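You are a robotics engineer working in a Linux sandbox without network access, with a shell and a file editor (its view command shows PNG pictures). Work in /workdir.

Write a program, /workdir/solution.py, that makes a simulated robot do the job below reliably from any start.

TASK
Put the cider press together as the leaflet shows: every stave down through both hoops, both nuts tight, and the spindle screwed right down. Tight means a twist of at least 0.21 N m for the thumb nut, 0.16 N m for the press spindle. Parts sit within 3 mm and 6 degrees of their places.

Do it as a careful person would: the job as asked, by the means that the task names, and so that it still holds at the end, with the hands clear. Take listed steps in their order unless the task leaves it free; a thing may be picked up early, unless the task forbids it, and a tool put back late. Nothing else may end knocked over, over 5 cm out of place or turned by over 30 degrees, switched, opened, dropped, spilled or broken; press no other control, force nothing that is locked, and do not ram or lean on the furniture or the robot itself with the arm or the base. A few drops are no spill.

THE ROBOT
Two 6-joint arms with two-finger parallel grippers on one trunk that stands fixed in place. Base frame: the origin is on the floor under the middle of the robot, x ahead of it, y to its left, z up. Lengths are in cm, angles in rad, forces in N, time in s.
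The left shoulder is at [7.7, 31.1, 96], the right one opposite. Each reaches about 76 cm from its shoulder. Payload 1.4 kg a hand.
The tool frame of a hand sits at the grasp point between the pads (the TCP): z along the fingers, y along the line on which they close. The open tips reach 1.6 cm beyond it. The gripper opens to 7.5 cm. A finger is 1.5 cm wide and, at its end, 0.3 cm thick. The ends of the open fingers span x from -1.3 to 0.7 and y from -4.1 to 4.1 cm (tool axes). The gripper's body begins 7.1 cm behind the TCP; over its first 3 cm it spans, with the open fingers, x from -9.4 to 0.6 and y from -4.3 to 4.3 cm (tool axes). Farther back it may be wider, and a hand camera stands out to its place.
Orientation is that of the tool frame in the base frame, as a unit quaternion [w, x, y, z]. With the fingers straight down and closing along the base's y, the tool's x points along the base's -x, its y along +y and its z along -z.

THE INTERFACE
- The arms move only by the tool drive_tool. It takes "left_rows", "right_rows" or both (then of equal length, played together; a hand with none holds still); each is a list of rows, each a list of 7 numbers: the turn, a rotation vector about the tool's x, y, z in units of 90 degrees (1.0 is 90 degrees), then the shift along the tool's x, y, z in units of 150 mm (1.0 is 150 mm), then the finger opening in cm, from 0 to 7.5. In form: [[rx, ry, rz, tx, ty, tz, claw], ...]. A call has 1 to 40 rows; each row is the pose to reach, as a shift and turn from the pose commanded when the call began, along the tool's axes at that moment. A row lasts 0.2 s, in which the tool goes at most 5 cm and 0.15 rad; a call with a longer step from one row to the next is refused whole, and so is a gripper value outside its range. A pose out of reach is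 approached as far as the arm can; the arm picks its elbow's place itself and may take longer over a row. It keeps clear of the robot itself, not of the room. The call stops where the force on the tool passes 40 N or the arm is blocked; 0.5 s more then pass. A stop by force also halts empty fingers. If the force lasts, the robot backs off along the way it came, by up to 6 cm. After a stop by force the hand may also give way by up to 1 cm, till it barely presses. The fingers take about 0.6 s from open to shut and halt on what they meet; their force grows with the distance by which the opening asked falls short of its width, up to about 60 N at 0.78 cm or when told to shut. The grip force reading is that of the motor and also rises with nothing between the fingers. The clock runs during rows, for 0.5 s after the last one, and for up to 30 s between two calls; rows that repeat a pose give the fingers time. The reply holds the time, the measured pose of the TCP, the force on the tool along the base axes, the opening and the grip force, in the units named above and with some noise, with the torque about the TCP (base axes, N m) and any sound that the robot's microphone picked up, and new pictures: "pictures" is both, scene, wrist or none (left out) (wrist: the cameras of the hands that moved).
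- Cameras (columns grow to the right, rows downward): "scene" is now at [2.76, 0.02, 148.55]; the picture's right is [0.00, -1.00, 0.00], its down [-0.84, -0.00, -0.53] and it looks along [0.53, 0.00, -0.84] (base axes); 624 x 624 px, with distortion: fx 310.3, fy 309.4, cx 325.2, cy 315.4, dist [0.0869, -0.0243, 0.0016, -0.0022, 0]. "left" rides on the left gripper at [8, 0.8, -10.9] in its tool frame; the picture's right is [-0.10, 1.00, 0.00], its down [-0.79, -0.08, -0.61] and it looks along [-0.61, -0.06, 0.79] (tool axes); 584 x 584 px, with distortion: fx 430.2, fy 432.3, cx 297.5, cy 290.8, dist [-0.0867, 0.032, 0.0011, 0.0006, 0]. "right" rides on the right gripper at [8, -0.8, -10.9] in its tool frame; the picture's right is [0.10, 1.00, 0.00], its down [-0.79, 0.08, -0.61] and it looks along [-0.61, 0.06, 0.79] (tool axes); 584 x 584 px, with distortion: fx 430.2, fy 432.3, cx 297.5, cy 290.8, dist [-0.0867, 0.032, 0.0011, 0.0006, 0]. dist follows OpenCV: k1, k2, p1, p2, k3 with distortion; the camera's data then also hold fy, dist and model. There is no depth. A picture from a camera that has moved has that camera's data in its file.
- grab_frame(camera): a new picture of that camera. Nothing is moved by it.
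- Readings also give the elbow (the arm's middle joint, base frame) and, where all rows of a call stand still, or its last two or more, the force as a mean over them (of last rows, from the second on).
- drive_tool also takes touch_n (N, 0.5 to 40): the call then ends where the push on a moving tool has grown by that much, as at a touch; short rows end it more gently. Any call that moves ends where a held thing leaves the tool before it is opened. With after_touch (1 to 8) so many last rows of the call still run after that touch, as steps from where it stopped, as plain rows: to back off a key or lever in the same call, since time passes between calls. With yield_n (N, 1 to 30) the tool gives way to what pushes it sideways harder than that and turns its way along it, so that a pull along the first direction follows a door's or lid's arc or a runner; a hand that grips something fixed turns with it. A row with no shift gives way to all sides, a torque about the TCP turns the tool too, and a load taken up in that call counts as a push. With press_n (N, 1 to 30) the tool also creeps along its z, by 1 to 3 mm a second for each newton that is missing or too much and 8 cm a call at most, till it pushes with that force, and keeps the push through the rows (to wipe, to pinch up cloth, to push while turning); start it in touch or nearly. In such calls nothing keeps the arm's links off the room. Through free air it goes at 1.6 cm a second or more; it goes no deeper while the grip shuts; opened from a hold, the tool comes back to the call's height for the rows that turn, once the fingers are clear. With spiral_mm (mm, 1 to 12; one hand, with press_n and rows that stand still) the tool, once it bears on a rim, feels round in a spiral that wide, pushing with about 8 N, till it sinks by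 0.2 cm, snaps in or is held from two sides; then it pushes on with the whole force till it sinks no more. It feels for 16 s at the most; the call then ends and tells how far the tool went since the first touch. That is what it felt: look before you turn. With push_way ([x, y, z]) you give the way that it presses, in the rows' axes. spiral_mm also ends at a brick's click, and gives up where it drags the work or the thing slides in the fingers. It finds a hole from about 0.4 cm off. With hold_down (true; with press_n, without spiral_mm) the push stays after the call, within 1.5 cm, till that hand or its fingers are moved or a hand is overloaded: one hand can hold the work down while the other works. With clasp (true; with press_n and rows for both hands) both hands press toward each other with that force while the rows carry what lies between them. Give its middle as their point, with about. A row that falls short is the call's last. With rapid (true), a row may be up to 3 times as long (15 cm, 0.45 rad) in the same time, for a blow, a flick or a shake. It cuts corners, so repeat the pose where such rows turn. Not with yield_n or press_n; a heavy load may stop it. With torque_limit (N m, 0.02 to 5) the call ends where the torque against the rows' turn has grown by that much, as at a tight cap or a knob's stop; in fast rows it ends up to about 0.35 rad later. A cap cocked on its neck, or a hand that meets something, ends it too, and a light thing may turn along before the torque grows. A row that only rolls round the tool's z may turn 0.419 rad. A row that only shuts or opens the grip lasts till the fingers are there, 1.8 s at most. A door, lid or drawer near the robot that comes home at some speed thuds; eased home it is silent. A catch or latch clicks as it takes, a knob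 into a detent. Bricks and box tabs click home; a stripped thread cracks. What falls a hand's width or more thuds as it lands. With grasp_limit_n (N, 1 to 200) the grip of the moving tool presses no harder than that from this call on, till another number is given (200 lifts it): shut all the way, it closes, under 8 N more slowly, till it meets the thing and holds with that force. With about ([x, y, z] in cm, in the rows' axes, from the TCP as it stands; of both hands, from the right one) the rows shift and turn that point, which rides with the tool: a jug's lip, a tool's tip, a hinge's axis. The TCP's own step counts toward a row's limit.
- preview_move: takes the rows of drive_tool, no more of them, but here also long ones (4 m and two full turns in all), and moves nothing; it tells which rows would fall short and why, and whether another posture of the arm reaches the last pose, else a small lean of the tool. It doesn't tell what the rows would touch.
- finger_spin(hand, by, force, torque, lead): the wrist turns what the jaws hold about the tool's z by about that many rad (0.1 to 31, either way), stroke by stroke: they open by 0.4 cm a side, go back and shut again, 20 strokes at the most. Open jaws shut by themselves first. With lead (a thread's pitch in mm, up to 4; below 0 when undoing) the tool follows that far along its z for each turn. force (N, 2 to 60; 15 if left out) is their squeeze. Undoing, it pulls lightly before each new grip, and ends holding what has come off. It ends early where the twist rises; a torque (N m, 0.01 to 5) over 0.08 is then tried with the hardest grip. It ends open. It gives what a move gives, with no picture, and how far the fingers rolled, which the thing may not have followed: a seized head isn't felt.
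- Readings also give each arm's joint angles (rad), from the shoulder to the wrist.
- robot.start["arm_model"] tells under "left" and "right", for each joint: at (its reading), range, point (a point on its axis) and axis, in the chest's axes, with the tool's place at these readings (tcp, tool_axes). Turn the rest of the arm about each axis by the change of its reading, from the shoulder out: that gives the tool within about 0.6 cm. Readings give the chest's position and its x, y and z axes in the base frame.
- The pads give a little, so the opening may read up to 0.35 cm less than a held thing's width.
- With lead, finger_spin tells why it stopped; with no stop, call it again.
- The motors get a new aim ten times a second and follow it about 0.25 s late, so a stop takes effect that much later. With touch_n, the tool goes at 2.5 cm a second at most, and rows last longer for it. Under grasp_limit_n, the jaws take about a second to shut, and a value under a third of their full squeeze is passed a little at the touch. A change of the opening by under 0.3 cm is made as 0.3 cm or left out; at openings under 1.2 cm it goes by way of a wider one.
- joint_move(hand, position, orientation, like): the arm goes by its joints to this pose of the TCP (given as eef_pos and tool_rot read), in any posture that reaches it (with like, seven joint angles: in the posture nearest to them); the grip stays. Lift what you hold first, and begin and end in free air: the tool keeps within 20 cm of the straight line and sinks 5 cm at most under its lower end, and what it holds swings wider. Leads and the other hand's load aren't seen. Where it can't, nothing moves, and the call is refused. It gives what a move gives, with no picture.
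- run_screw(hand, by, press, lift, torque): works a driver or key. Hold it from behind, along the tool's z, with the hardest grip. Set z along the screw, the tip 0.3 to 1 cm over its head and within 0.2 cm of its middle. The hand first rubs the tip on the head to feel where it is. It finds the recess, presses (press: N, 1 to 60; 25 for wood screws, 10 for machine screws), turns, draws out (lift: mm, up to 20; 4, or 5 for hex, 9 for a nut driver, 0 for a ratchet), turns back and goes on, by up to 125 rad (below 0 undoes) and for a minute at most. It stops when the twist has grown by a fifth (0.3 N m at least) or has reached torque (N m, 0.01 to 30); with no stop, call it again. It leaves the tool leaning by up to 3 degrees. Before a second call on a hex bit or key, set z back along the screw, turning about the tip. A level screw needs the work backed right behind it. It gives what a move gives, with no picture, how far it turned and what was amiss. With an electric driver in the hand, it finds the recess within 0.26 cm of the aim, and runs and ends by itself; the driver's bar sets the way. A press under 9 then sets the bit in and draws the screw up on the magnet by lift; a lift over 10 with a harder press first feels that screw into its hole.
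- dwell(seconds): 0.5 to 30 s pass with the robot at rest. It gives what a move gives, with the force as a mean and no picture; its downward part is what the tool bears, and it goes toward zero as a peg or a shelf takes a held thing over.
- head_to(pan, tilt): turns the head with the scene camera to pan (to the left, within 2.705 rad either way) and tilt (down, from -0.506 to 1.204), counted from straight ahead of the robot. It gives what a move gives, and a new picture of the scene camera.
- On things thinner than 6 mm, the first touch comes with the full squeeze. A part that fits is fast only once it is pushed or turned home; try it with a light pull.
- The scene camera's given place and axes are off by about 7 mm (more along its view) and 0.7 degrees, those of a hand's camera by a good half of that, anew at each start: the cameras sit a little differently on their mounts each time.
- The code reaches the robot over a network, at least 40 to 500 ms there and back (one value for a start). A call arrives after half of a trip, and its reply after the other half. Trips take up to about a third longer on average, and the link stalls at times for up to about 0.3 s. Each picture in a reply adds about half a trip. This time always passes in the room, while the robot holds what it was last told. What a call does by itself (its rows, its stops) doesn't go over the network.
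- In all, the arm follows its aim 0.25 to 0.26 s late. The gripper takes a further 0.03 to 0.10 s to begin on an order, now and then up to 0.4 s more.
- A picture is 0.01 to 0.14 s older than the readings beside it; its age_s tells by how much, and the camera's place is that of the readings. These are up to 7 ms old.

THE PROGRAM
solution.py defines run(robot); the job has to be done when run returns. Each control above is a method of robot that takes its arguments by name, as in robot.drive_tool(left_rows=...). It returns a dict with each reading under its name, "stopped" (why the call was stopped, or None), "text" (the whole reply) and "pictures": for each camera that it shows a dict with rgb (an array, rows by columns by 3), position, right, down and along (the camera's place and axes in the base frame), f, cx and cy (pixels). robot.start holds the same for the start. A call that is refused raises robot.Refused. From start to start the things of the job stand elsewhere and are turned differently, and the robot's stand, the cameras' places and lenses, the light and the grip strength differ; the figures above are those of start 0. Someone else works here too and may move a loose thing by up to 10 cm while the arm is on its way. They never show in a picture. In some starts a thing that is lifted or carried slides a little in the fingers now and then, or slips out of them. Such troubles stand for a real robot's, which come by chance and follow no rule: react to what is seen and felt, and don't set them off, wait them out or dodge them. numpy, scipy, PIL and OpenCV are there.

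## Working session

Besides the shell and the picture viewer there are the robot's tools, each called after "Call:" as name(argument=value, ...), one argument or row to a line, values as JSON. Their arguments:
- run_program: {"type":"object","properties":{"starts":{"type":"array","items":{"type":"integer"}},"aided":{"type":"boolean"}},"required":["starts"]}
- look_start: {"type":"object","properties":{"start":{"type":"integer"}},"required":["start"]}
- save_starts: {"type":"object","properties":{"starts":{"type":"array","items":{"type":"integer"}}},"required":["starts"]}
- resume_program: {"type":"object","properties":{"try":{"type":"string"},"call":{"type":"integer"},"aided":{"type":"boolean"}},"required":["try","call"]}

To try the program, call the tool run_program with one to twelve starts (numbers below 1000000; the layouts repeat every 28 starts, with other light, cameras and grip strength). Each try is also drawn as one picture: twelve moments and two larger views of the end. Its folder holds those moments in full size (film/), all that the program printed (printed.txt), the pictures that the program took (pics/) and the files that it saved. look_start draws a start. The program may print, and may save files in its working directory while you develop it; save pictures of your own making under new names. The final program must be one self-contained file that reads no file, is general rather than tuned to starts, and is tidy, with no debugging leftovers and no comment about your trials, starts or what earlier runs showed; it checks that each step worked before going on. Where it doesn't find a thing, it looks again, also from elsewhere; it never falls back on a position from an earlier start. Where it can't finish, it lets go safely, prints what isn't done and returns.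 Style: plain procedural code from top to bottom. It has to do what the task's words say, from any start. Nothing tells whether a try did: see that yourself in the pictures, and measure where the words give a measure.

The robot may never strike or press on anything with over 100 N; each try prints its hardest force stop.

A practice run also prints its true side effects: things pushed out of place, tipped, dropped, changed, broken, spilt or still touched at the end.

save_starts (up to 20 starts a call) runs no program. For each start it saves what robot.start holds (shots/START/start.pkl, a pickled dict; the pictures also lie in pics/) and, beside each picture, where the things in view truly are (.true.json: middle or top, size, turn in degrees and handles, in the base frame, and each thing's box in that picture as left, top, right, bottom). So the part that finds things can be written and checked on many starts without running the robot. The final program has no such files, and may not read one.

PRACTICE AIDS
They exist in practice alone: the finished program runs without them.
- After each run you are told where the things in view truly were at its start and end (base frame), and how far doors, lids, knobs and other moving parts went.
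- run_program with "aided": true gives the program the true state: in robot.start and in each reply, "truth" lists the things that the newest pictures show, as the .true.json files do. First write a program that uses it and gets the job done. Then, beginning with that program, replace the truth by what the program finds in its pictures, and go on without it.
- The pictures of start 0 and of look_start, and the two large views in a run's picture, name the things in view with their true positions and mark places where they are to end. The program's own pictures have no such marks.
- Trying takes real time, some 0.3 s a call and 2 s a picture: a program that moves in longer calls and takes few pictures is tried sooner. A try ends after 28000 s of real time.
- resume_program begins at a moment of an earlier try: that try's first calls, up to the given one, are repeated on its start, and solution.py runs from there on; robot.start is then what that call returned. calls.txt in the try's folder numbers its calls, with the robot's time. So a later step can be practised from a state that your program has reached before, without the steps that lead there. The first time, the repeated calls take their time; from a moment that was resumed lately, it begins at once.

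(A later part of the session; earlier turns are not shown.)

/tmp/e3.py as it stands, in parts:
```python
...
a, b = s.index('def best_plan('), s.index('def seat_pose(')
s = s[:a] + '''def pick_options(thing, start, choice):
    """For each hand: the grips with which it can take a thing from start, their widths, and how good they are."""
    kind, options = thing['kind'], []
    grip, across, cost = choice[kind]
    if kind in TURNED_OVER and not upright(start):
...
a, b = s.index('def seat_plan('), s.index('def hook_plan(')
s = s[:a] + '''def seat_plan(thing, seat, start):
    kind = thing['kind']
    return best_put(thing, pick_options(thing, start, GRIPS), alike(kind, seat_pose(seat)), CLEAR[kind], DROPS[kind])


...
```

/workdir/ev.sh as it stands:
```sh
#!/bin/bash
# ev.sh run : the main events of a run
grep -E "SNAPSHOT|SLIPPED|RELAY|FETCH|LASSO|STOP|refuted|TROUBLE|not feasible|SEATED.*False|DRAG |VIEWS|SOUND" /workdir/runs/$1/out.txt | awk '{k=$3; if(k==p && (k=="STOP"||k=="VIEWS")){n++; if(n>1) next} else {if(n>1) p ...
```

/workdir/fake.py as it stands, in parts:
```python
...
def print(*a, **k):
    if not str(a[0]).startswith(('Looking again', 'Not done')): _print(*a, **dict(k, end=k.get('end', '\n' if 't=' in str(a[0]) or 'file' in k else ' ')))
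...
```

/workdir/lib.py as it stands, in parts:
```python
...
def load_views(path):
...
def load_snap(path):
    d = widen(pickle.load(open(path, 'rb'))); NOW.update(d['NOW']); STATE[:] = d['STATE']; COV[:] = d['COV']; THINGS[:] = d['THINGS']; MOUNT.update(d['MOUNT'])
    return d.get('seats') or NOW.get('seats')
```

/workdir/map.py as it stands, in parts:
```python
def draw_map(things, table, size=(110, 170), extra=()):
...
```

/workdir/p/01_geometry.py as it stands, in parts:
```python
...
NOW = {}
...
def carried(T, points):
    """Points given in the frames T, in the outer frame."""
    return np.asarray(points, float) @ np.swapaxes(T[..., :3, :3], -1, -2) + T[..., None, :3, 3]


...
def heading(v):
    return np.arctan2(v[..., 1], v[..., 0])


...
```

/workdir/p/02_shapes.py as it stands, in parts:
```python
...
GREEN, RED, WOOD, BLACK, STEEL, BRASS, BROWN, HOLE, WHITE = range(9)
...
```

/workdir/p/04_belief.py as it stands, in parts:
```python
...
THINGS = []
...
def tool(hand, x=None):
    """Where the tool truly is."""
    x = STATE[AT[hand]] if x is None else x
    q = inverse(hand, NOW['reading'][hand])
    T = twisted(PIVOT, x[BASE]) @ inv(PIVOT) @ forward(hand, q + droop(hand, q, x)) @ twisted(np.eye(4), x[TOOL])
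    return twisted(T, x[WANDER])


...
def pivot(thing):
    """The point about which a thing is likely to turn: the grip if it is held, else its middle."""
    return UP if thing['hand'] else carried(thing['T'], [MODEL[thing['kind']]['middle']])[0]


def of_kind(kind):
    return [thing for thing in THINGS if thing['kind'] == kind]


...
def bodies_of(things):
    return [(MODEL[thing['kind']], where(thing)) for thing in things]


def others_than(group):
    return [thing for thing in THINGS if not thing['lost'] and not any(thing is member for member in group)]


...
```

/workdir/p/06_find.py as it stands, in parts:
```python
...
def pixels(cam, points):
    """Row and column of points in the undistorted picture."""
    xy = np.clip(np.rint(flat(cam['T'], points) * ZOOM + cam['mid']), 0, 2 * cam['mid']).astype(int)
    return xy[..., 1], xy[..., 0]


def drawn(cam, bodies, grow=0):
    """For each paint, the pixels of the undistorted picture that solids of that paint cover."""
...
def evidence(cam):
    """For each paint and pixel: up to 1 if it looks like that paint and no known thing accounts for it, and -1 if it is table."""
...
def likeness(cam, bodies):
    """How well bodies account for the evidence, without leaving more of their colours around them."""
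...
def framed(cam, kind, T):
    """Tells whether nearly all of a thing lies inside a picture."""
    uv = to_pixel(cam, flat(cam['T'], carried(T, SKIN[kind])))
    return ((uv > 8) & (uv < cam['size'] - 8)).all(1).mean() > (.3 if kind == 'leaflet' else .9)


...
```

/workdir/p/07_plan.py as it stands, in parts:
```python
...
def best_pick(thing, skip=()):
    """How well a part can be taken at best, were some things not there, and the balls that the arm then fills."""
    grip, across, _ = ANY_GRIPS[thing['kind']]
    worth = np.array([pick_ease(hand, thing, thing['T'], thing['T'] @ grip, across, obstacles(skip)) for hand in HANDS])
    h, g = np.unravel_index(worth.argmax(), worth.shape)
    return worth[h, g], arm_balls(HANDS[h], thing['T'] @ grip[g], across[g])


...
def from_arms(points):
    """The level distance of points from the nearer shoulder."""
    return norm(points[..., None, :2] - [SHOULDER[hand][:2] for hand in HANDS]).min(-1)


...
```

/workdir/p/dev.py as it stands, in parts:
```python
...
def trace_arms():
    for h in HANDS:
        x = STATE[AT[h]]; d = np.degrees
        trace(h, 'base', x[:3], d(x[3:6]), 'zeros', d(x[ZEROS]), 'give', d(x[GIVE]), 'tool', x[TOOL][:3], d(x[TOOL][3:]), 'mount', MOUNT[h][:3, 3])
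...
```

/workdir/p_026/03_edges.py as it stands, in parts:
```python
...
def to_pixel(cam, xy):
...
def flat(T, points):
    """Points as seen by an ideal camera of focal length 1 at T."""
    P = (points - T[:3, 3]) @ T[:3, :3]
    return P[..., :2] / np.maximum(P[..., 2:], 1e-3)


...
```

View /workdir/v/a.png

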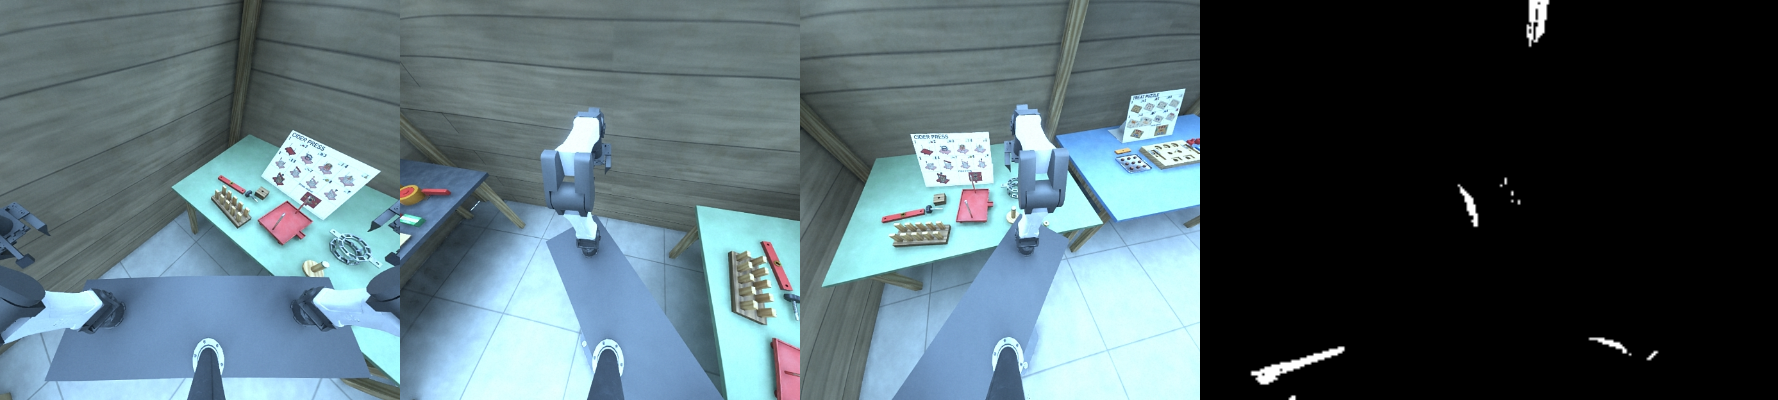

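```bash
cd /workdir; grep -v "STOP" runs/029_start168/out.txt | awk -F'[][ ]' '$2>=76' | cut -c1-260 | head -60; echo ======; awk -F'[][ ]' '$2>=36 && $2<=53' runs/029_start142/out.txt | cut -c1-200 | head -70
```

```text
[78 191]   see25 l lea:129/0.29 rac:20/0.65 sta:42/0.54 hoo:331/0.48 plu:71/0.66 blo:29/0.68 spi:37/0.49 sle:26/0.72 sle:33/0.78 nut:41/0.68 nut:49/0.68 |u|=1.6
[78 191]   VIEWS 2 pan (right left) (((53.40 -4.40 83.00) 0))
[78 191]     spot pan [54.17 -4.33 82.93] yaw -85 tilt 0 0.90 0.63  3.00 
[78 191]     spot pan [56.97 -4.11 82.92] yaw 95 tilt 0 0.84 0.58  3.00 
[78 191]     spot pan [52.64 -6.06 82.91] yaw -175 tilt 0 0.15 0.25  3.00 
[78 191]     spot pan [54.92 -1.23 83.02] yaw 115 tilt 0 0.36 0.07  0.15 
[78 191]     spot pan [54.93 -4.34 82.98] yaw 81 tilt 0 0.00 0.13  2.87 
[78 191]     spot pan [56.22 -5.09 83.02] yaw -27 tilt 0 0.41 0.05  2.70 
[78 191]     spot pan [54.17 -4.33 82.93] yaw -85 tilt 0 0.90 0.63  3.00 
[78 191]     spot pan [53.26 -1.71 83.00] yaw -164 tilt 1 0.24 0.06  3.00 
[78 191]     spot pan [51.60 -4.50 82.99] yaw -16 tilt 0 0.12 0.06  3.00 
[78 191]     spot pan [52.27 -3.46 83.01] yaw 119 tilt 1 0.00 0.06  1.84 
[78 191]     spot pan [54.17 -4.33 82.93] yaw -85 tilt 0 0.90 0.63  3.00 
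[78 191]   see26 l pan:641/0.57 lea:129/0.29 rac:20/0.64 sta:42/0.54 hoo:309/0.49 plu:71/0.67 blo:29/0.69 spi:37/0.50 sle:26/0.72 sle:33/0.78 nut:41/0.68 nut:49/0.68 |u|=0.9
[78 191] pan at [55.48 -4.17 73.99] [0.61 0.10 0.01 -0.00 0.00 0.06] 14.47
[78 191] DRAG 8.50 [-2.90 -0.78 0.00] (left 0.02)
[80 201]   see27 l pan:612/0.54 |u|=1.8
[82 203]   see28 l pan:589/0.53 |u|=1.5
[83 206] at grip pan [0.09 0.02 0.13 -0.00 -0.01 0.00] (-2.30 3.00 0.40)
[84 207] width 0.59 0.78 3.58 59.90
[85 209] pulled (7.60 -3.40 0.00) [0.85 0.10 0.18 -0.01 -0.03 0.02]
[89 213] newkey right hand out of reach, approached as far as the arm can row 23 (row 23: the arm would meet the other arm; short by 0.7 cm and 0.052 rad)
[90 218] newkey left hand out of reach, approached as far as the arm can row 1 (row 1: the arm would meet the other arm; short by 0.3 cm and 0.0 rad)
[106 231] TROUBLE Traceback (most recent call last):
RuntimeError: the arms are in each other's way
[154 270] SNAPSHOT end call 154 real 399 cpu 64
[154 270] undone (stave not in place stave not in place stave not in place stave not in place stave not in place stave not in place stave not in place stave not in place stave not in place stave not in place hoop not in place beam not in place plunger not in p
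======
[36 72]   see15 l lea:86/0.55 pan:162/0.45 rac:236/0.71 sta:39/0.58 sta:82/0.53 sta:68/0.56 sta:92/0.52 sta:65/0.51 sta:97/0.53 sta:35/0.61 sta:86/0.60 sta:88/0.52 sta:130/0.51 hoo:36/0.34 bea:147/0.7
[36 72] SNAPSHOT survey call 36 real 92 cpu 14
[36 72] DRAGS 0 28.12 ((-8.50 [-10.39 6.00]) (8.50 [-8.69 -2.33]) (-8.50 [-2.90 0.78])) 7.56 (beam)
[36 72] clear hoop False 0 0
[36 72] clear beam True 40 24
[36 72] RELAY beam left 0.57 [63.62 26.94 74.01] [57.94 47.47 74.00]
[38 90]   see16 l bea:254/0.74 |u|=1.0
[38 90]     truth-belief beam [-0.98 -0.73 -0.06] tilt 0 pan [-1.33 -0.65 -0.03]
[40 92]   see17 l bea:284/0.74 |u|=2.7
[40 92]     truth-belief beam [-0.95 -0.58 -0.06] tilt 0 pan [-1.32 -0.65 -0.03]
[41 95] at grip beam [0.12 -0.02 0.14 -0.01 -0.00 -0.01] (-3.70 -0.80 0.40)
[42 95] newkey left_mean force [1.73, -0.41, 1.93]
[42 95] newkey right_mean force [-0.21, -0.13, -0.03]
[42 96] width 0.00 2.40 5.20 43.60
[46 102]   see18 l lea:153/0.53 pan:343/0.47 rac:94/0.71 sta:40/0.57 sta:59/0.52 sta:85/0.51 sta:48/0.60 plu:5/0.67 blo:88/0.63 spi:48/0.76 sle:40/0.60 sle:28/0.55 nut:9/0.32 |u|=2.8
[48 106]   see19 l lea:64/0.40 pan:186/0.55 rac:17/0.72 sta:15/0.39 blo:85/0.62 spi:25/0.66 |u|=2.0
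[48 106]   VIEWS 1 beam (left left) (((62.70 26.40 75.10) 0))
[48 106]     spot beam [63.65 27.19 75.15] yaw -77 tilt 0 0.00 0.76  3.00 
[48 106]     spot beam [63.65 27.19 75.15] yaw -77 tilt 1 0.00 0.75 P 3.00 no
[50 112]   see20 l lea:71/0.66 pan:170/0.48 rac:3/0.70 sta:98/0.50 sta:100/0.42 sta:89/0.44 sta:21/0.45 blo:109/0.59 spi:48/0.63 |u|=1.3
[52 116]   see21 l lea:110/0.52 pan:362/0.46 rac:21/0.70 sta:83/0.55 sta:3/0.63 sta:112/0.51 sta:57/0.53 sta:105/0.54 sta:18/0.66 sta:40/0.40 hoo:387/0.46 blo:80/0.63 spi:47/0.63 |u|=1.4
[52 116]   VIEWS 2 beam (left left) (((62.70 26.40 75.10) 0))
[52 116]     spot beam [63.62 27.19 75.16] yaw -77 tilt 0 0.00 0.76  3.00 
[52 116]     spot beam [63.62 27.19 75.16] yaw -77 tilt 0 0.00 0.76 P 3.00 no
```

```bash
cd /workdir; cat > t46.py <<'E'
exec(open('/workdir/lib.py').read())
thing, cams = load_views('/workdir/runs/029_start142/views1.pkl')
print(NOW['tint'])
cam = cams[0]
r,c = pixels(cam, carried(thing['T'], [[x,0,1.74] for x in (-6,-4,4,6)]))
print(cam['looks'][:, r, c].T)
uv = to_pixel(cam, flat(cam['T'], carried(thing['T'], [[x,0,1.74] for x in (-6,-4,4,6)]+[[0,6,0],[5,-5,0]]))).astype(int); print(cam['rgb'][uv[:,1],uv[:,0]])
cv2.imwrite('/workdir/v/a.png', np.hstack([c['rgb'][::-1,::-1,::-1] for c in cams]+[cv2.resize(cv2.imread('/workdir/runs/029_start142/o/017.jpg'),(584,584))]))
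E
python t46.py
```

```text
{'scene': array([5.14, -0.14, -0.21], dtype=float32), 'left': array([5.09, -0.11, -0.23], dtype=float32), 'right': array([5.19, -0.16, -0.20], dtype=float32)}
[[0.00 1.00 0.00 0.00 0.00 0.00 0.00 0.00 0.00]
 [0.00 1.00 0.00 0.00 0.00 0.00 0.00 0.00 0.00]
 [0.00 1.00 0.00 0.00 0.00 0.00 0.00 0.00 0.00]
 [0.00 1.00 0.00 0.00 0.00 0.00 0.00 0.10 0.00]]
[[225.00 99.00 92.00]
 [223.00 94.00 84.00]
 [225.00 94.00 84.00]
 [223.00 90.00 82.00]
 [160.00 182.00 140.00]
 [162.00 179.00 141.00]][ WARN:0@0.472] global loadsave.cpp:1063 imwrite_ Unsupported depth image for selected encoder is fallbacked to CV_8U.
```

View /workdir/v/a.png

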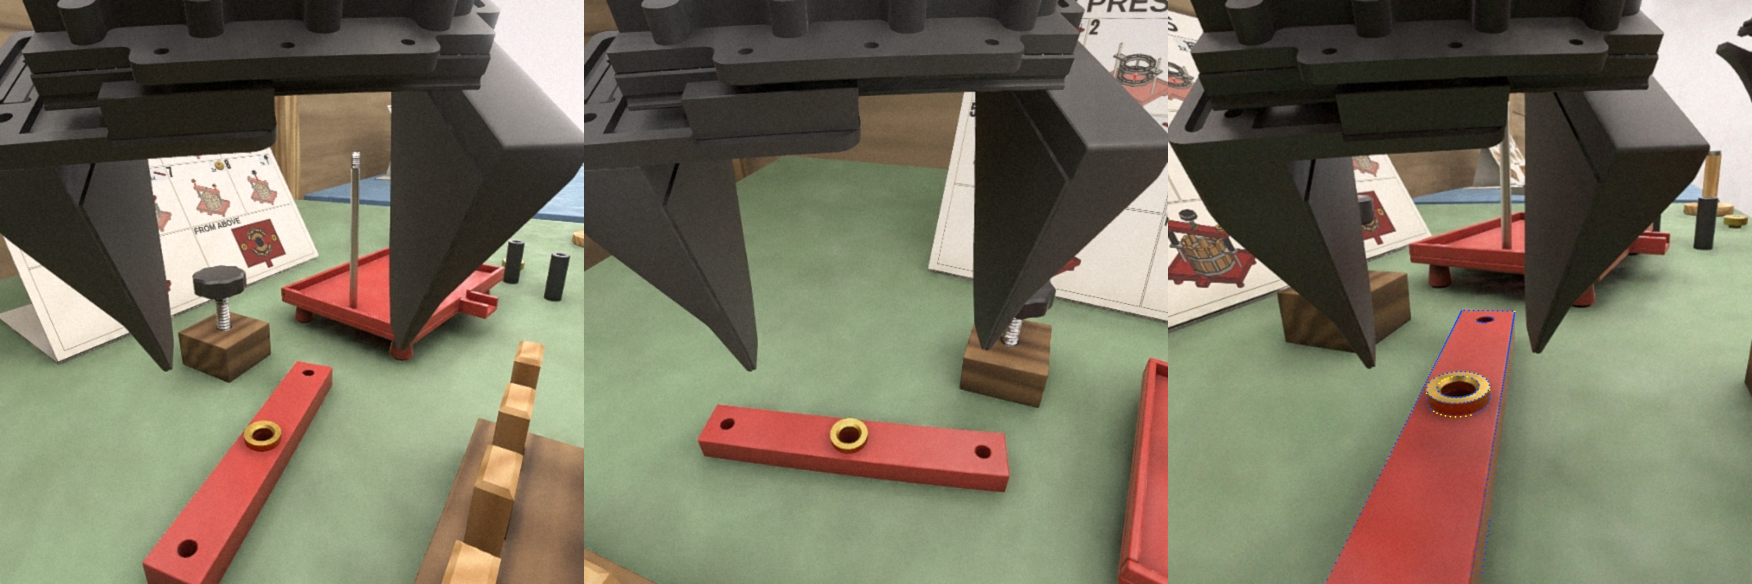

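```bash
cd /workdir; cat > t45.py <<'E'
exec(open('/workdir/lib.py').read())
ims=[]
for s in (142,144,145,147,154,166,168):
    load_snap('/workdir/runs/029_start%d/snap_end.pkl'%s)
    T, half = NOW['table']; print(s, T[:3,3], np.degrees(heading(T[:3,0])), half, {k:v for k,v in NOW['tint'].items()})
    ims.append((NOW['green']*255).astype(np.uint8)[::-1, ::-1].T)
cv2.imwrite('/workdir/v/a.png', np.vstack([np.hstack(ims[:4]), np.hstack(ims[3:])]))
thing, cams = load_views('/workdir/runs/029_start142/views1.pkl')
for cam in cams:
    cam['signs']=evidence(cam); print(framed(cam,'beam',thing['T']), likeness(cam, bodies_of([thing])))
    r,c = pixels(cam, carried(thing['T'], [[x,0,1.74] for x in (-6,-4,4,6)])); print(cam['signs'][RED,r,c], cam['blind'][r,c], drawn(cam, bodies_of(others_than([])), 2)[:,r,c].T)
E
python t45.py
```

```text
142 [83.00 2.50 74.00] -1.4033418597069752e-14 [41.00 64.50] {'scene': array([5.29, -0.13, -0.20], dtype=float32), 'left': array([5.07, -0.11, -0.26], dtype=float32), 'right': array([5.16, -0.16, -0.23], dtype=float32)}
144 [80.50 2.00 74.00] 0.0 [39.50 63.00] {'scene': array([5.07, -0.13, -0.22], dtype=float32), 'left': array([5.14, -0.14, -0.17], dtype=float32), 'right': array([5.23, -0.15, -0.20], dtype=float32)}
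145 [71.00 -4.00 74.00] -1.4033418597069752e-14 [40.00 63.00] {'scene': array([5.28, -0.16, -0.19], dtype=float32), 'left': array([5.22, -0.16, -0.22], dtype=float32), 'right': array([5.19, -0.15, -0.21], dtype=float32)}
147 [80.50 2.00 74.00] -1.4033418597069752e-14 [38.50 63.00] {'scene': array([5.27, -0.11, -0.20], dtype=float32), 'left': array([5.39, -0.13, -0.18], dtype=float32), 'right': array([5.10, -0.11, -0.19], dtype=float32)}
154 [80.50 -18.00 74.00] -1.4033418597069752e-14 [39.50 63.00] {'scene': array([5.21, -0.12, -0.20], dtype=float32), 'left': array([5.28, -0.11, -0.20], dtype=float32), 'right': array([5.13, -0.05, -0.25], dtype=float32)}
166 [76.00 27.00 74.00] 0.0 [39.00 63.00] {'scene': array([5.24, -0.17, -0.12], dtype=float32), 'left': array([5.13, -0.15, -0.16], dtype=float32), 'right': array([5.11, -0.17, -0.15], dtype=float32)}
168 [81.00 -8.00 74.00] -1.4033418597069752e-14 [39.00 64.00] {'scene': array([5.16, -0.11, -0.23], dtype=float32), 'left': array([5.35, -0.11, -0.21], dtype=float32), 'right': array([5.19, -0.16, -0.19], dtype=float32)}
True 0.0
[0.00 0.00 0.00 0.00] [ True  True  True  True] [[0 0 0 0 0 0 0 0 0]
 [0 0 0 0 0 0 0 0 0]
 [0 0 0 0 0 0 0 0 0]
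 [0 0 0 0 0 0 0 0 0]]
True 0.0
[0.00 0.00 0.00 0.00] [ True  True  True  True] [[0 0 0 0 0 0 0 0 0]
 [0 0 0 0 0 0 0 0 0]
 [0 0 0 0 0 0 0 0 0]
 [0 0 0 0 0 0 0 0 0]]
```

View /workdir/v/a.png

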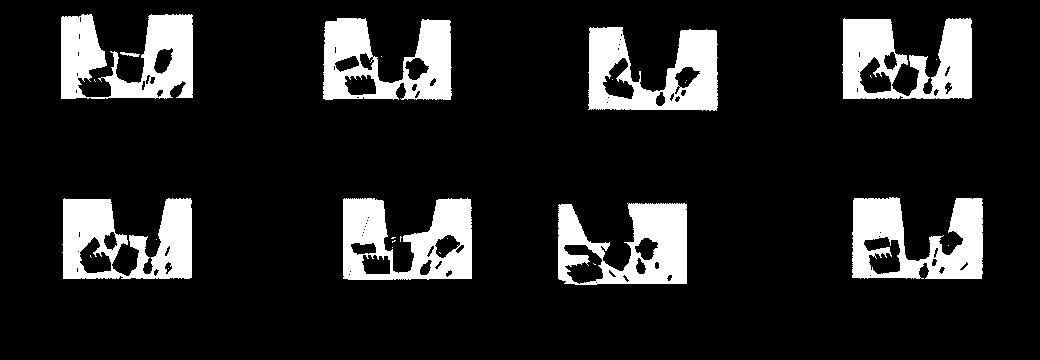

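```bash
cd /workdir; cat > t45.py <<'E'
exec(open('/workdir/lib.py').read())
ims=[]
for n in (1,3,4,9):
    thing, cams = load_views('/workdir/runs/029_start142/views%d.pkl'%n)
    for cam in cams[:1]:
        ims.append(cv2.resize(np.dstack([cam['blind'],cam['looks'][GREEN],cam['looks'][RED]]).astype(np.float32)*255,(380,380)))
        print(cam['name'], cam['blind'].mean(), tool('left')[:3,3], tool('right')[:3,3])
cv2.imwrite('/workdir/v/a.png', np.hstack(ims).astype(np.uint8))
E
python t45.py; grep "spot beam" runs/029_start142/out.txt | awk '{print $1,$12,$13,$14,$15,$16}' | head -40 | tr '\n' ';'; diff <(grep -A22 "^def add_colours" p_026/06_find.py) <(grep -A22 "^def add_colours" p/06_find.py)
```

```text
left 1.0 [57.46 22.78 91.06] [39.44 -31.67 89.84]
scene 0.435529194577989 [23.75 54.54 102.01] [23.22 -54.25 101.93]
left 1.0 [49.31 12.63 97.51] [23.19 -54.24 101.95]
right 0.4313903560712288 [52.89 16.72 92.35] [49.56 -14.75 91.27]
[6 0.81 0.46 3.00  ;[6 0.80 0.53 3.00  ;[6 0.46 0.33 3.00  ;[6 0.58 0.33 3.00  ;[6 0.57 0.35 3.00  ;[6 0.46 0.33 3.00  ;[6 0.29 0.30 1.16  ;[48 0.00 0.76 3.00  ;[48 0.00 0.75 P 3.00 no;[52 0.00 0.76 3.00  ;[52 0.00 0.76 P 3.00 no;[55 0.80 0.52 3.00  ;[55 0.79 0.51 3.00  ;[55 0.78 0.41 3.00  ;[55 0.80 0.50 3.00  ;[55 0.77 0.63 3.00  ;[55 0.80 0.49 3.00  ;[55 0.51 0.40 3.00  ;[55 0.48 0.41 2.94  ;[55 0.38 0.39 3.00  ;[55 0.42 0.34 3.00  ;[55 0.41 0.30 3.00  ;[55 0.55 0.53 3.00  ;[55 0.78 0.53 3.00  ;[55 0.78 0.47 P 3.00 no;[55 0.78 0.49 P 3.00 no;[55 0.79 0.53 P 3.00 no;[55 0.79 0.51 P 3.00 no;[55 0.78 0.46 P 3.00 no;[55 0.66 0.33 P 2.47 no;[55 0.78 0.47 P 3.00 no;[55 0.81 0.47 P 3.00 no;[55 0.69 0.38 P 1.87 no;[55 0.65 0.36 P 3.00 no;[55 0.72 0.37 P 1.79 no;[55 0.76 0.43 P 3.00 no;[55 0.78 0.54 P 3.00 no;[59 0.00 0.75 3.00  ;[59 0.00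 0.75 P 3.00 no;[61 0.85 0.63 3.00  ;
```

View /workdir/v/a.png

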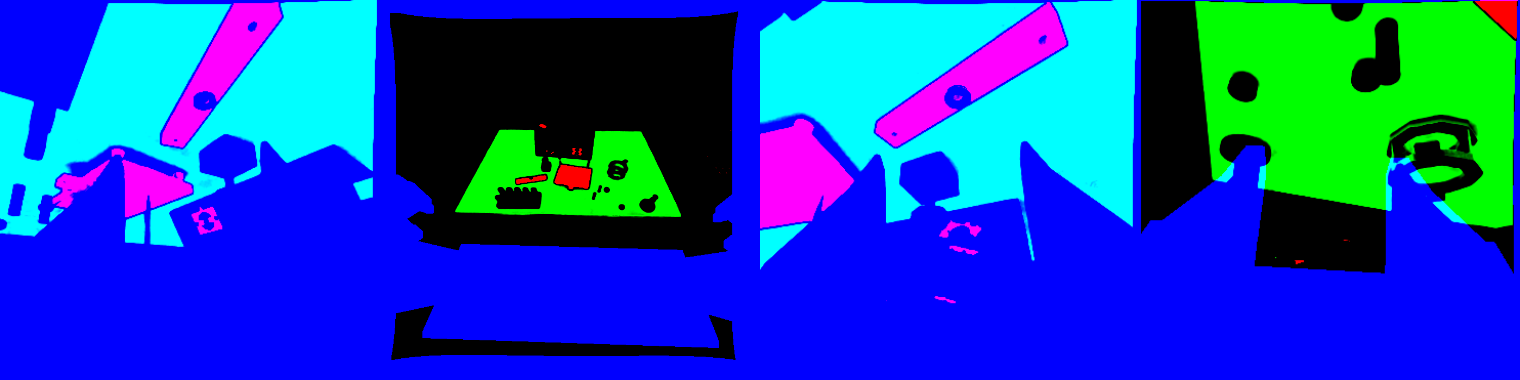

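```bash
cd /workdir; grep -h "width .* 2.40" runs/02[2-9]*/out.txt | cut -c1-60; for s in 154 144; do echo == $s; ./ev.sh 029_start$s 200; done; grep -E "DRAGS|clear " runs/029_start144/out.txt | cut -c1-200
```

```text
[33 86] width 2.31 2.40 55.60
[388 761] width 2.23 2.40 52.20
[34 85] width 2.31 2.40 56.40
[535 1094] width 2.32 2.40 59.70
[36 76] width 2.32 2.40 56.30
[540 1332] width 2.22 2.40 53.30
[551 1366] width 2.22 2.40 54.30
[562 1400] width 0.00 2.40 38.80
[572 1441] width 2.22 2.40 53.70
[583 1472] width 0.00 2.40 38.50
[593 1511] width 2.22 2.40 54.10
[604 1541] width 2.22 2.40 54.50
[615 1574] width 2.26 2.40 53.60
[468 972] width 0.00 2.40 39.40
[478 1004] width 2.24 2.40 52.00
[628 1257] width 2.27 2.40 55.40
[639 1278] width 0.00 2.40 42.30
[649 1310] width 2.31 2.40 54.60
[403 744] width 2.30 2.40 50.80
[42 96] width 0.00 2.40 5.20 43.60
[586 1367] width 0.00 2.40 5.20 39.90
[598 1408] width 2.27 2.40 5.20 55.30
[611 1442] width 2.24 2.40 5.20 54.60
[624 1480] width 0.00 2.40 5.20 40.40
[636 1523] width 2.23 2.40 5.20 54.90
[651 1569] width 2.27 2.40 5.20 54.90
[664 1602] width 0.00 2.40 5.20 42.50
[676 1641] width 2.23 2.40 5.20 54.50
[416 789] width 2.30 2.40 5.20 51.40
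== 154
[30 69] SNAPSHOT survey call 30 real 85 cpu 12
[30 69] LASSO nut (right 0.63)
[51 116] RELAY plunger right 0.92 [48.29 -34.01 74.01] [47.84 -39.69 74.00]
[64 157] DRAG -8.50 [-2.33 -8.69 0.00] (right 0.02)
[79 199]   VIEWS 1 pan (right right) (((55.70 -16.30 83.00) 0))
[79 199] DRAG -8.50 [6.00 -10.39 0.00] (right 0.02)
[86 219] STOP (right) stopped in row 7 (right hand): the force on the tool passed its limit at 40 N (the readings are from after the stop); the commanded pose is now the me ((2.80 2.60 -1.60))
[94 234]   VIEWS 2 pan (right right) (((56.00 -16.70 83.00) 0))
[94 234] DRAG -8.50 [6.00 -10.39 0.00] (right 0.02)
[109 274]   VIEWS 3 pan (right right) (((58.30 -22.80 83.00) 0))
[109 274] DRAG 8.50 [-4.50 7.79 0.00] (right 0.02)
[124 311]   VIEWS 4 pan (right right) (((58.30 -17.70 83.00) 0))
[124 311] DRAG 8.50 [-5.20 3.00 0.00] (right 0.02)
[139 352]   VIEWS 5 pan (right right) (((56.00 -15.50 83.00) 0))
[139 352] RELAY spindle right 0.07 [73.70 -1.17 76.30] [61.17 -38.40 76.29]
[157 409]   VIEWS 6 spindle (right right) ()
[157 409] DRAG -8.50 [-2.12 2.12 0.00] (right 0.02)
[172 453]   VIEWS 7 pan (right right) (((54.80 -15.50 83.00) 0))
[172 453] DRAG -8.50 [-1.50 2.60 0.00] (right 0.02)
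[187 493]   VIEWS 8 pan (right left) (((54.50 -15.60 83.00) 0))
[187 493] DRAG 8.50 [-2.12 2.12 0.00] (right 0.02)
[204 543]   VIEWS 9 pan (right left) (((54.40 -15.00 83.00) 0))
[204 543] DRAG -8.50 [-2.12 2.12 0.00] (right 0.02)
[220 588]   VIEWS 10 pan (right right) (((53.80 -15.30 83.00) 0))
[220 588] SNAPSHOT pan call 220 real 769 cpu 146
[248 654] SNAPSHOT hoop call 248 real 862 cpu 149
[504 1186] SNAPSHOT stave call 504 real 1570 cpu 184
[533 1249] SNAPSHOT plunger call 533 real 1668 cpu 188
[580 1344] SNAPSHOT sleeve call 580 real 1816 cpu 194
[580 1344] RELAY beam left -0.07 [68.61 25.28 74.00] [62.39 13.12 74.00]
[592 1378]   VIEWS 11 beam (left left) (((68.80 25.10 75.10) 0))
[592 1378] RELAY beam left -0.12 [68.66 25.33 73.88] [67.13 14.18 74.00]
[605 1422] RELAY beam left -0.17 [67.14 14.36 74.00] [61.82 18.98 74.00]
[618 1456] RELAY beam left -0.18 [61.64 18.69 74.00] [65.31 18.49 74.00]
[624 1480] STOP (left) stopped in row 1 (left hand): the held thing left the tool; the commanded pose is now the measured one ((-0.60 0.10 2.20))
[630 1492]   VIEWS 12 beam (left left) (((62.70 18.80 75.10) 0))
[630 1492] RELAY beam left -0.20 [62.56 18.72 73.97] [63.61 20.28 74.00]
[640 1529] STOP (left) stopped in row 8 (left hand): the held thing left the tool; the commanded pose is now the measured one ((-0.40 0.00 1.80))
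[640 1529] SLIPPED beam [63.79 20.18 74.08] 0.13 0.00
[645 1538]   VIEWS 13 beam (left left) (((63.10 20.50 75.10) 0))
[645 1538] RELAY beam left -0.15 [63.07 20.46 73.89] [64.73 14.88 74.00]
[658 1580] RELAY beam left -0.20 [64.66 15.01 74.00] [64.66 17.67 74.00]
[670 1612]   VIEWS 14 beam (left left) (((64.50 15.00 75.10) 0))
[670 1612] RELAY beam left -0.28 [64.52 15.05 73.92] [59.53 14.73 74.00]
[683 1651] RELAY beam right -1.48 [59.27 15.05 74.00] [48.70 -40.91 74.00]
[691 1682]   VIEWS 15 beam (left left) (((59.20 15.00 75.10) 0))
[691 1682] TROUBLE Traceback (most recent call last):
[692 1696] SNAPSHOT end call 692 real 2300 cpu 333
== 144
[32 64] SNAPSHOT survey call 32 real 90 cpu 15
[32 64] LASSO sleeve None
[32 64] LASSO sleeve None
[32 64] LASSO sleeve None
[32 64] LASSO sleeve None
[32 64] RELAY plunger right 0.92 [44.69 -11.06 74.00] [49.26 -50.36 74.00]
[45 113] DRAG -8.50 [-12.00 0.00 0.00] (left 0.02)
[61 158]   VIEWS 1 pan (right left) (((58.50 0.30 83.00) 0))
[61 158] DRAG 8.50 [-12.99 -7.50 0.00] (right 0.02)
[77 201]   VIEWS 2 pan (right left) (((51.60 -4.50 83.00) 0))
[77 201] DRAG -8.50 [-2.60 1.50 0.00] (left 0.02)
[94 241]   VIEWS 3 pan (right left) (((50.40 -3.30 83.00) 0))
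[94 241] DRAG 8.50 [-0.78 2.90 0.00] (left 0.02)
[110 277]   VIEWS 4 pan (left right) (((49.20 -2.60 83.00) 0))
[110 277] DRAG -8.50 [-0.78 2.90 0.00] (right 0.02)
[123 306] STOP (right) right hand out of reach, approached as far as the arm can ((1.00 -0.30 -1.30))
[124 308] STOP (right) right hand out of reach, approached as far as the arm can ((1.00 0.40 -1.70))
   ... 1 more
[128 316]   VIEWS 5 pan (left right) (((49.20 -2.60 83.00) 0))
[128 316] LASSO sleeve None
[128 316] LASSO sleeve None
[128 316] LASSO sleeve None
[128 316] LASSO sleeve None
[128 316] SNAPSHOT pan call 128 real 462 cpu 100
[156 370] SNAPSHOT hoop call 156 real 524 cpu 103
[449 824] SNAPSHOT stave call 449 real 1258 cpu 142
[478 877] SNAPSHOT plunger call 478 real 1327 cpu 146
[508 931]   VIEWS 6 sleeve (right right) (((79.60 -13.20 76.80) 0) ((51.30 5.80 86.00) 0))
[512 941]   VIEWS 7 sleeve (right right) (((79.60 -13.20 76.80) 0) ((51.30 5.80 86.00) 0))
   ... 7 more
[540 1010] TROUBLE Traceback (most recent call last):
[542 1022] SNAPSHOT end call 542 real 1513 cpu 198
[32 64] DRAGS 0 25.49 ((-8.50 [-12.00 0.00]) (8.50 [-10.39 -6.00]) (8.50 [-0.78 2.90])) 8.49 (plunger)
[32 64] clear hoop False 0 0
[32 64] clear beam False 0 0
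[32 64] clear plunger True 40 40
[45 113] clear spindle True 0 0
[45 113] clear sleeve False 0 0
[45 113] clear sleeve True 0 0
[45 113] clear nut False 0 0
[45 113] clear nut False 0 0
```

View /workdir/runs/029_start154/film.png

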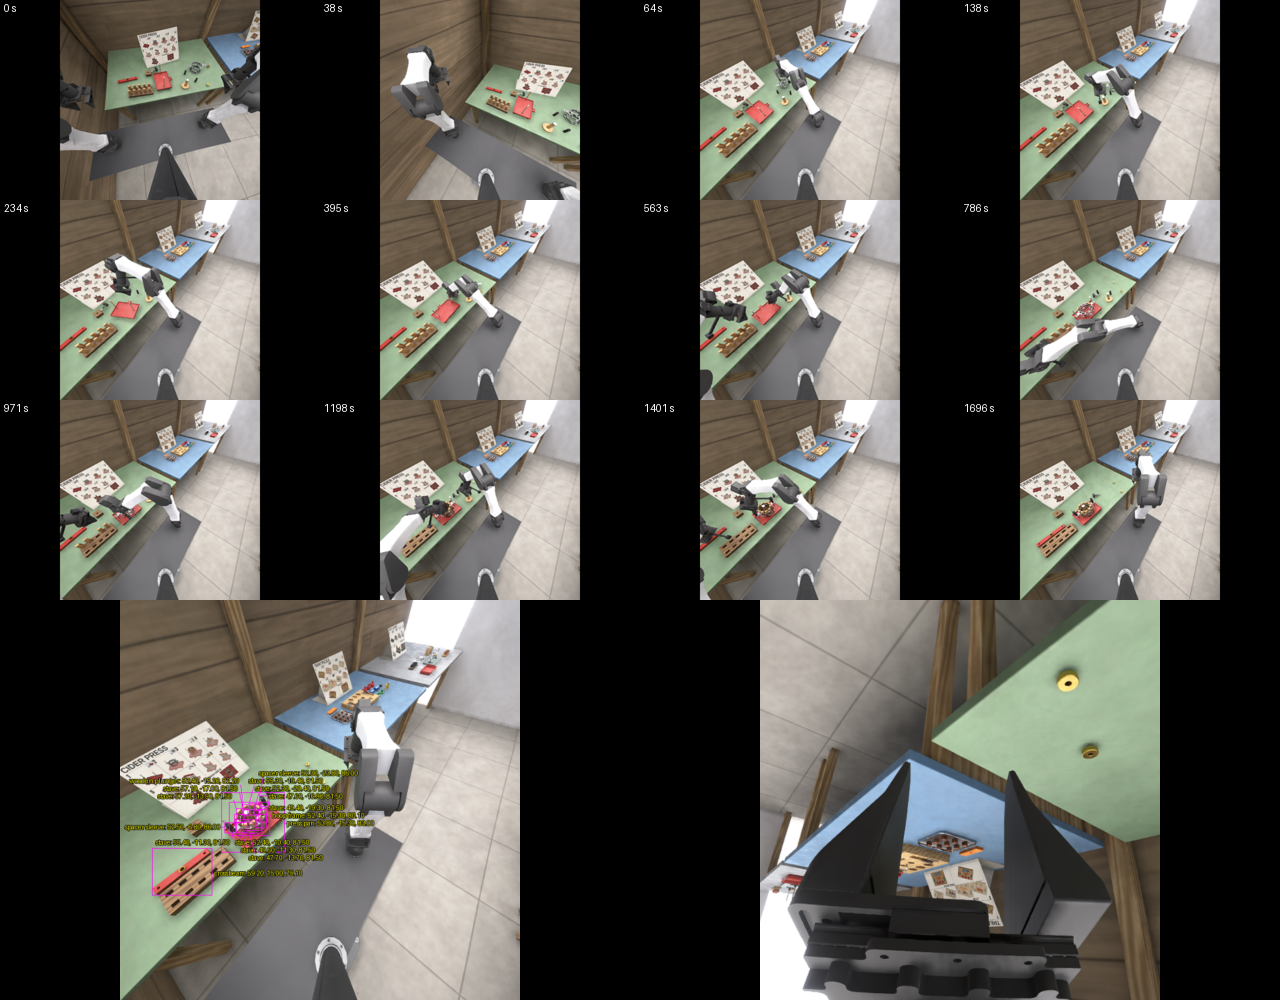

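```bash
cd /workdir; cat map.py; cat > t45.py <<'E'
exec(open('/workdir/lib.py').read())
ims=[]
for s,tags in ((144,('survey','pan')),(154,('survey','sleeve'))):
  row=[]
  for tag in tags:
    load_snap('/workdir/runs/029_start%d/snap_%s.pkl'%(s,tag))
    row.append(draw_map(THINGS, NOW['table'])[:330])
    for t in of_kind('sleeve')+of_kind('nut'):
        if s==144 and from_arms(pivot(t))>66: print(tag, t['kind'], t['T'][:3,3], from_arms(pivot(t)), best_pick(t)[0], best_pick(t,[o for o in THINGS if o is not t])[0])
  trace_arms()
  ims.append(np.hstack(row))
cv2.imwrite('/workdir/v/a.png', cv2.resize(np.vstack(ims),None,fx=1.4,fy=1.4))
E
python t45.py
```

```text
def draw_map(things, table, size=(110, 170), extra=()):
    S = 3.; im = np.full((int(size[0] * S), int(size[1] * S), 3), 255, np.uint8)
    def px(P): return np.c_[(size[1] / 2 - P[:, 1]) * S, (size[0] - 5 - P[:, 0]) * S].astype(np.int32)
    T, half = table; cv2.fillConvexPoly(im, px(carried(T, np.array([[-1, -1, 0], [1, -1, 0], [1, 1, 0], [-1, 1, 0]]) * np.r_[half, 0])), (215, 240, 215))
    for h in HANDS:
        for r in (55, 70): cv2.circle(im, tuple(px(SHOULDER[h][None])[0].tolist()), int(r * S), (190, 190, 190), 1)
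    col = dict(pan=(60, 60, 230), rack=(40, 80, 130), stave=(120, 200, 255), hoop=(160, 160, 160), beam=(0, 0, 140), plunger=(0, 150, 220), block=(40, 80, 130), spindle=(200, 0, 200), sleeve=(0, 0, 0), nut=(0, 200, 200), leaflet=(240, 200, 150))
    for kind, T in [(t['kind'], t['T']) for t in things if not t['lost'] and not t['hand']]:
        for c, paint in zip(MODEL[kind]['corners'], MODEL[kind]['paint']):
            cv2.fillConvexPoly(im, cv2.convexHull(px(carried(T, c))), (255, 255, 255) if kind == 'pan' and paint == STEEL else col[kind])
    for kind, T in extra: cv2.polylines(im, [cv2.convexHull(px(carried(T, MODEL[kind]['points'])))], True, col[kind])
    return im
survey sleeve [78.96 -12.94 74.02] 74.93080928241257 -0.0015693176592422517 -0.0015693176592422517
pan sleeve [79.13 -12.80 74.02] 75.12341882252639 -0.002726523881521968 -0.002726523881521968
[0 316] left base [0.33 -0.37 0.56] [0.06 -1.08 -0.10] zeros [0.01 0.23 0.64 -5.42 -0.90 -7.03] give [0.04 0.12 0.29 1.45] tool [-0.00 -0.02 -0.05] [-0.11 0.04 -0.02] mount [8.16 0.66 -10.59]
[0 316] right base [0.19 -0.12 0.37] [0.16 -0.68 -0.27] zeros [0.33 0.06 0.09 -3.63 0.04 0.63] give [0.03 0.09 0.59 1.36] tool [-0.06 -0.01 0.02] [0.15 -0.06 0.02] mount [7.92 -0.62 -10.73]
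[0 1344] left base [0.15 -0.22 0.17] [0.05 -1.16 0.15] zeros [0.00 0.28 0.24 0.53 -0.62 0.34] give [0.05 0.02 0.41 1.15] tool [0.10 0.00 -0.07] [0.00 -0.02 0.00] mount [8.06 0.67 -10.69]
[0 1344] right base [0.11 -0.11 0.05] [-0.15 -0.75 0.09] zeros [0.29 0.10 -0.15 1.43 0.43 -2.65] give [0.05 -0.01 0.40 1.21] tool [-0.01 0.01 -0.13] [-0.04 0.07 -0.03] mount [8.55 -0.62 -11.54]
```

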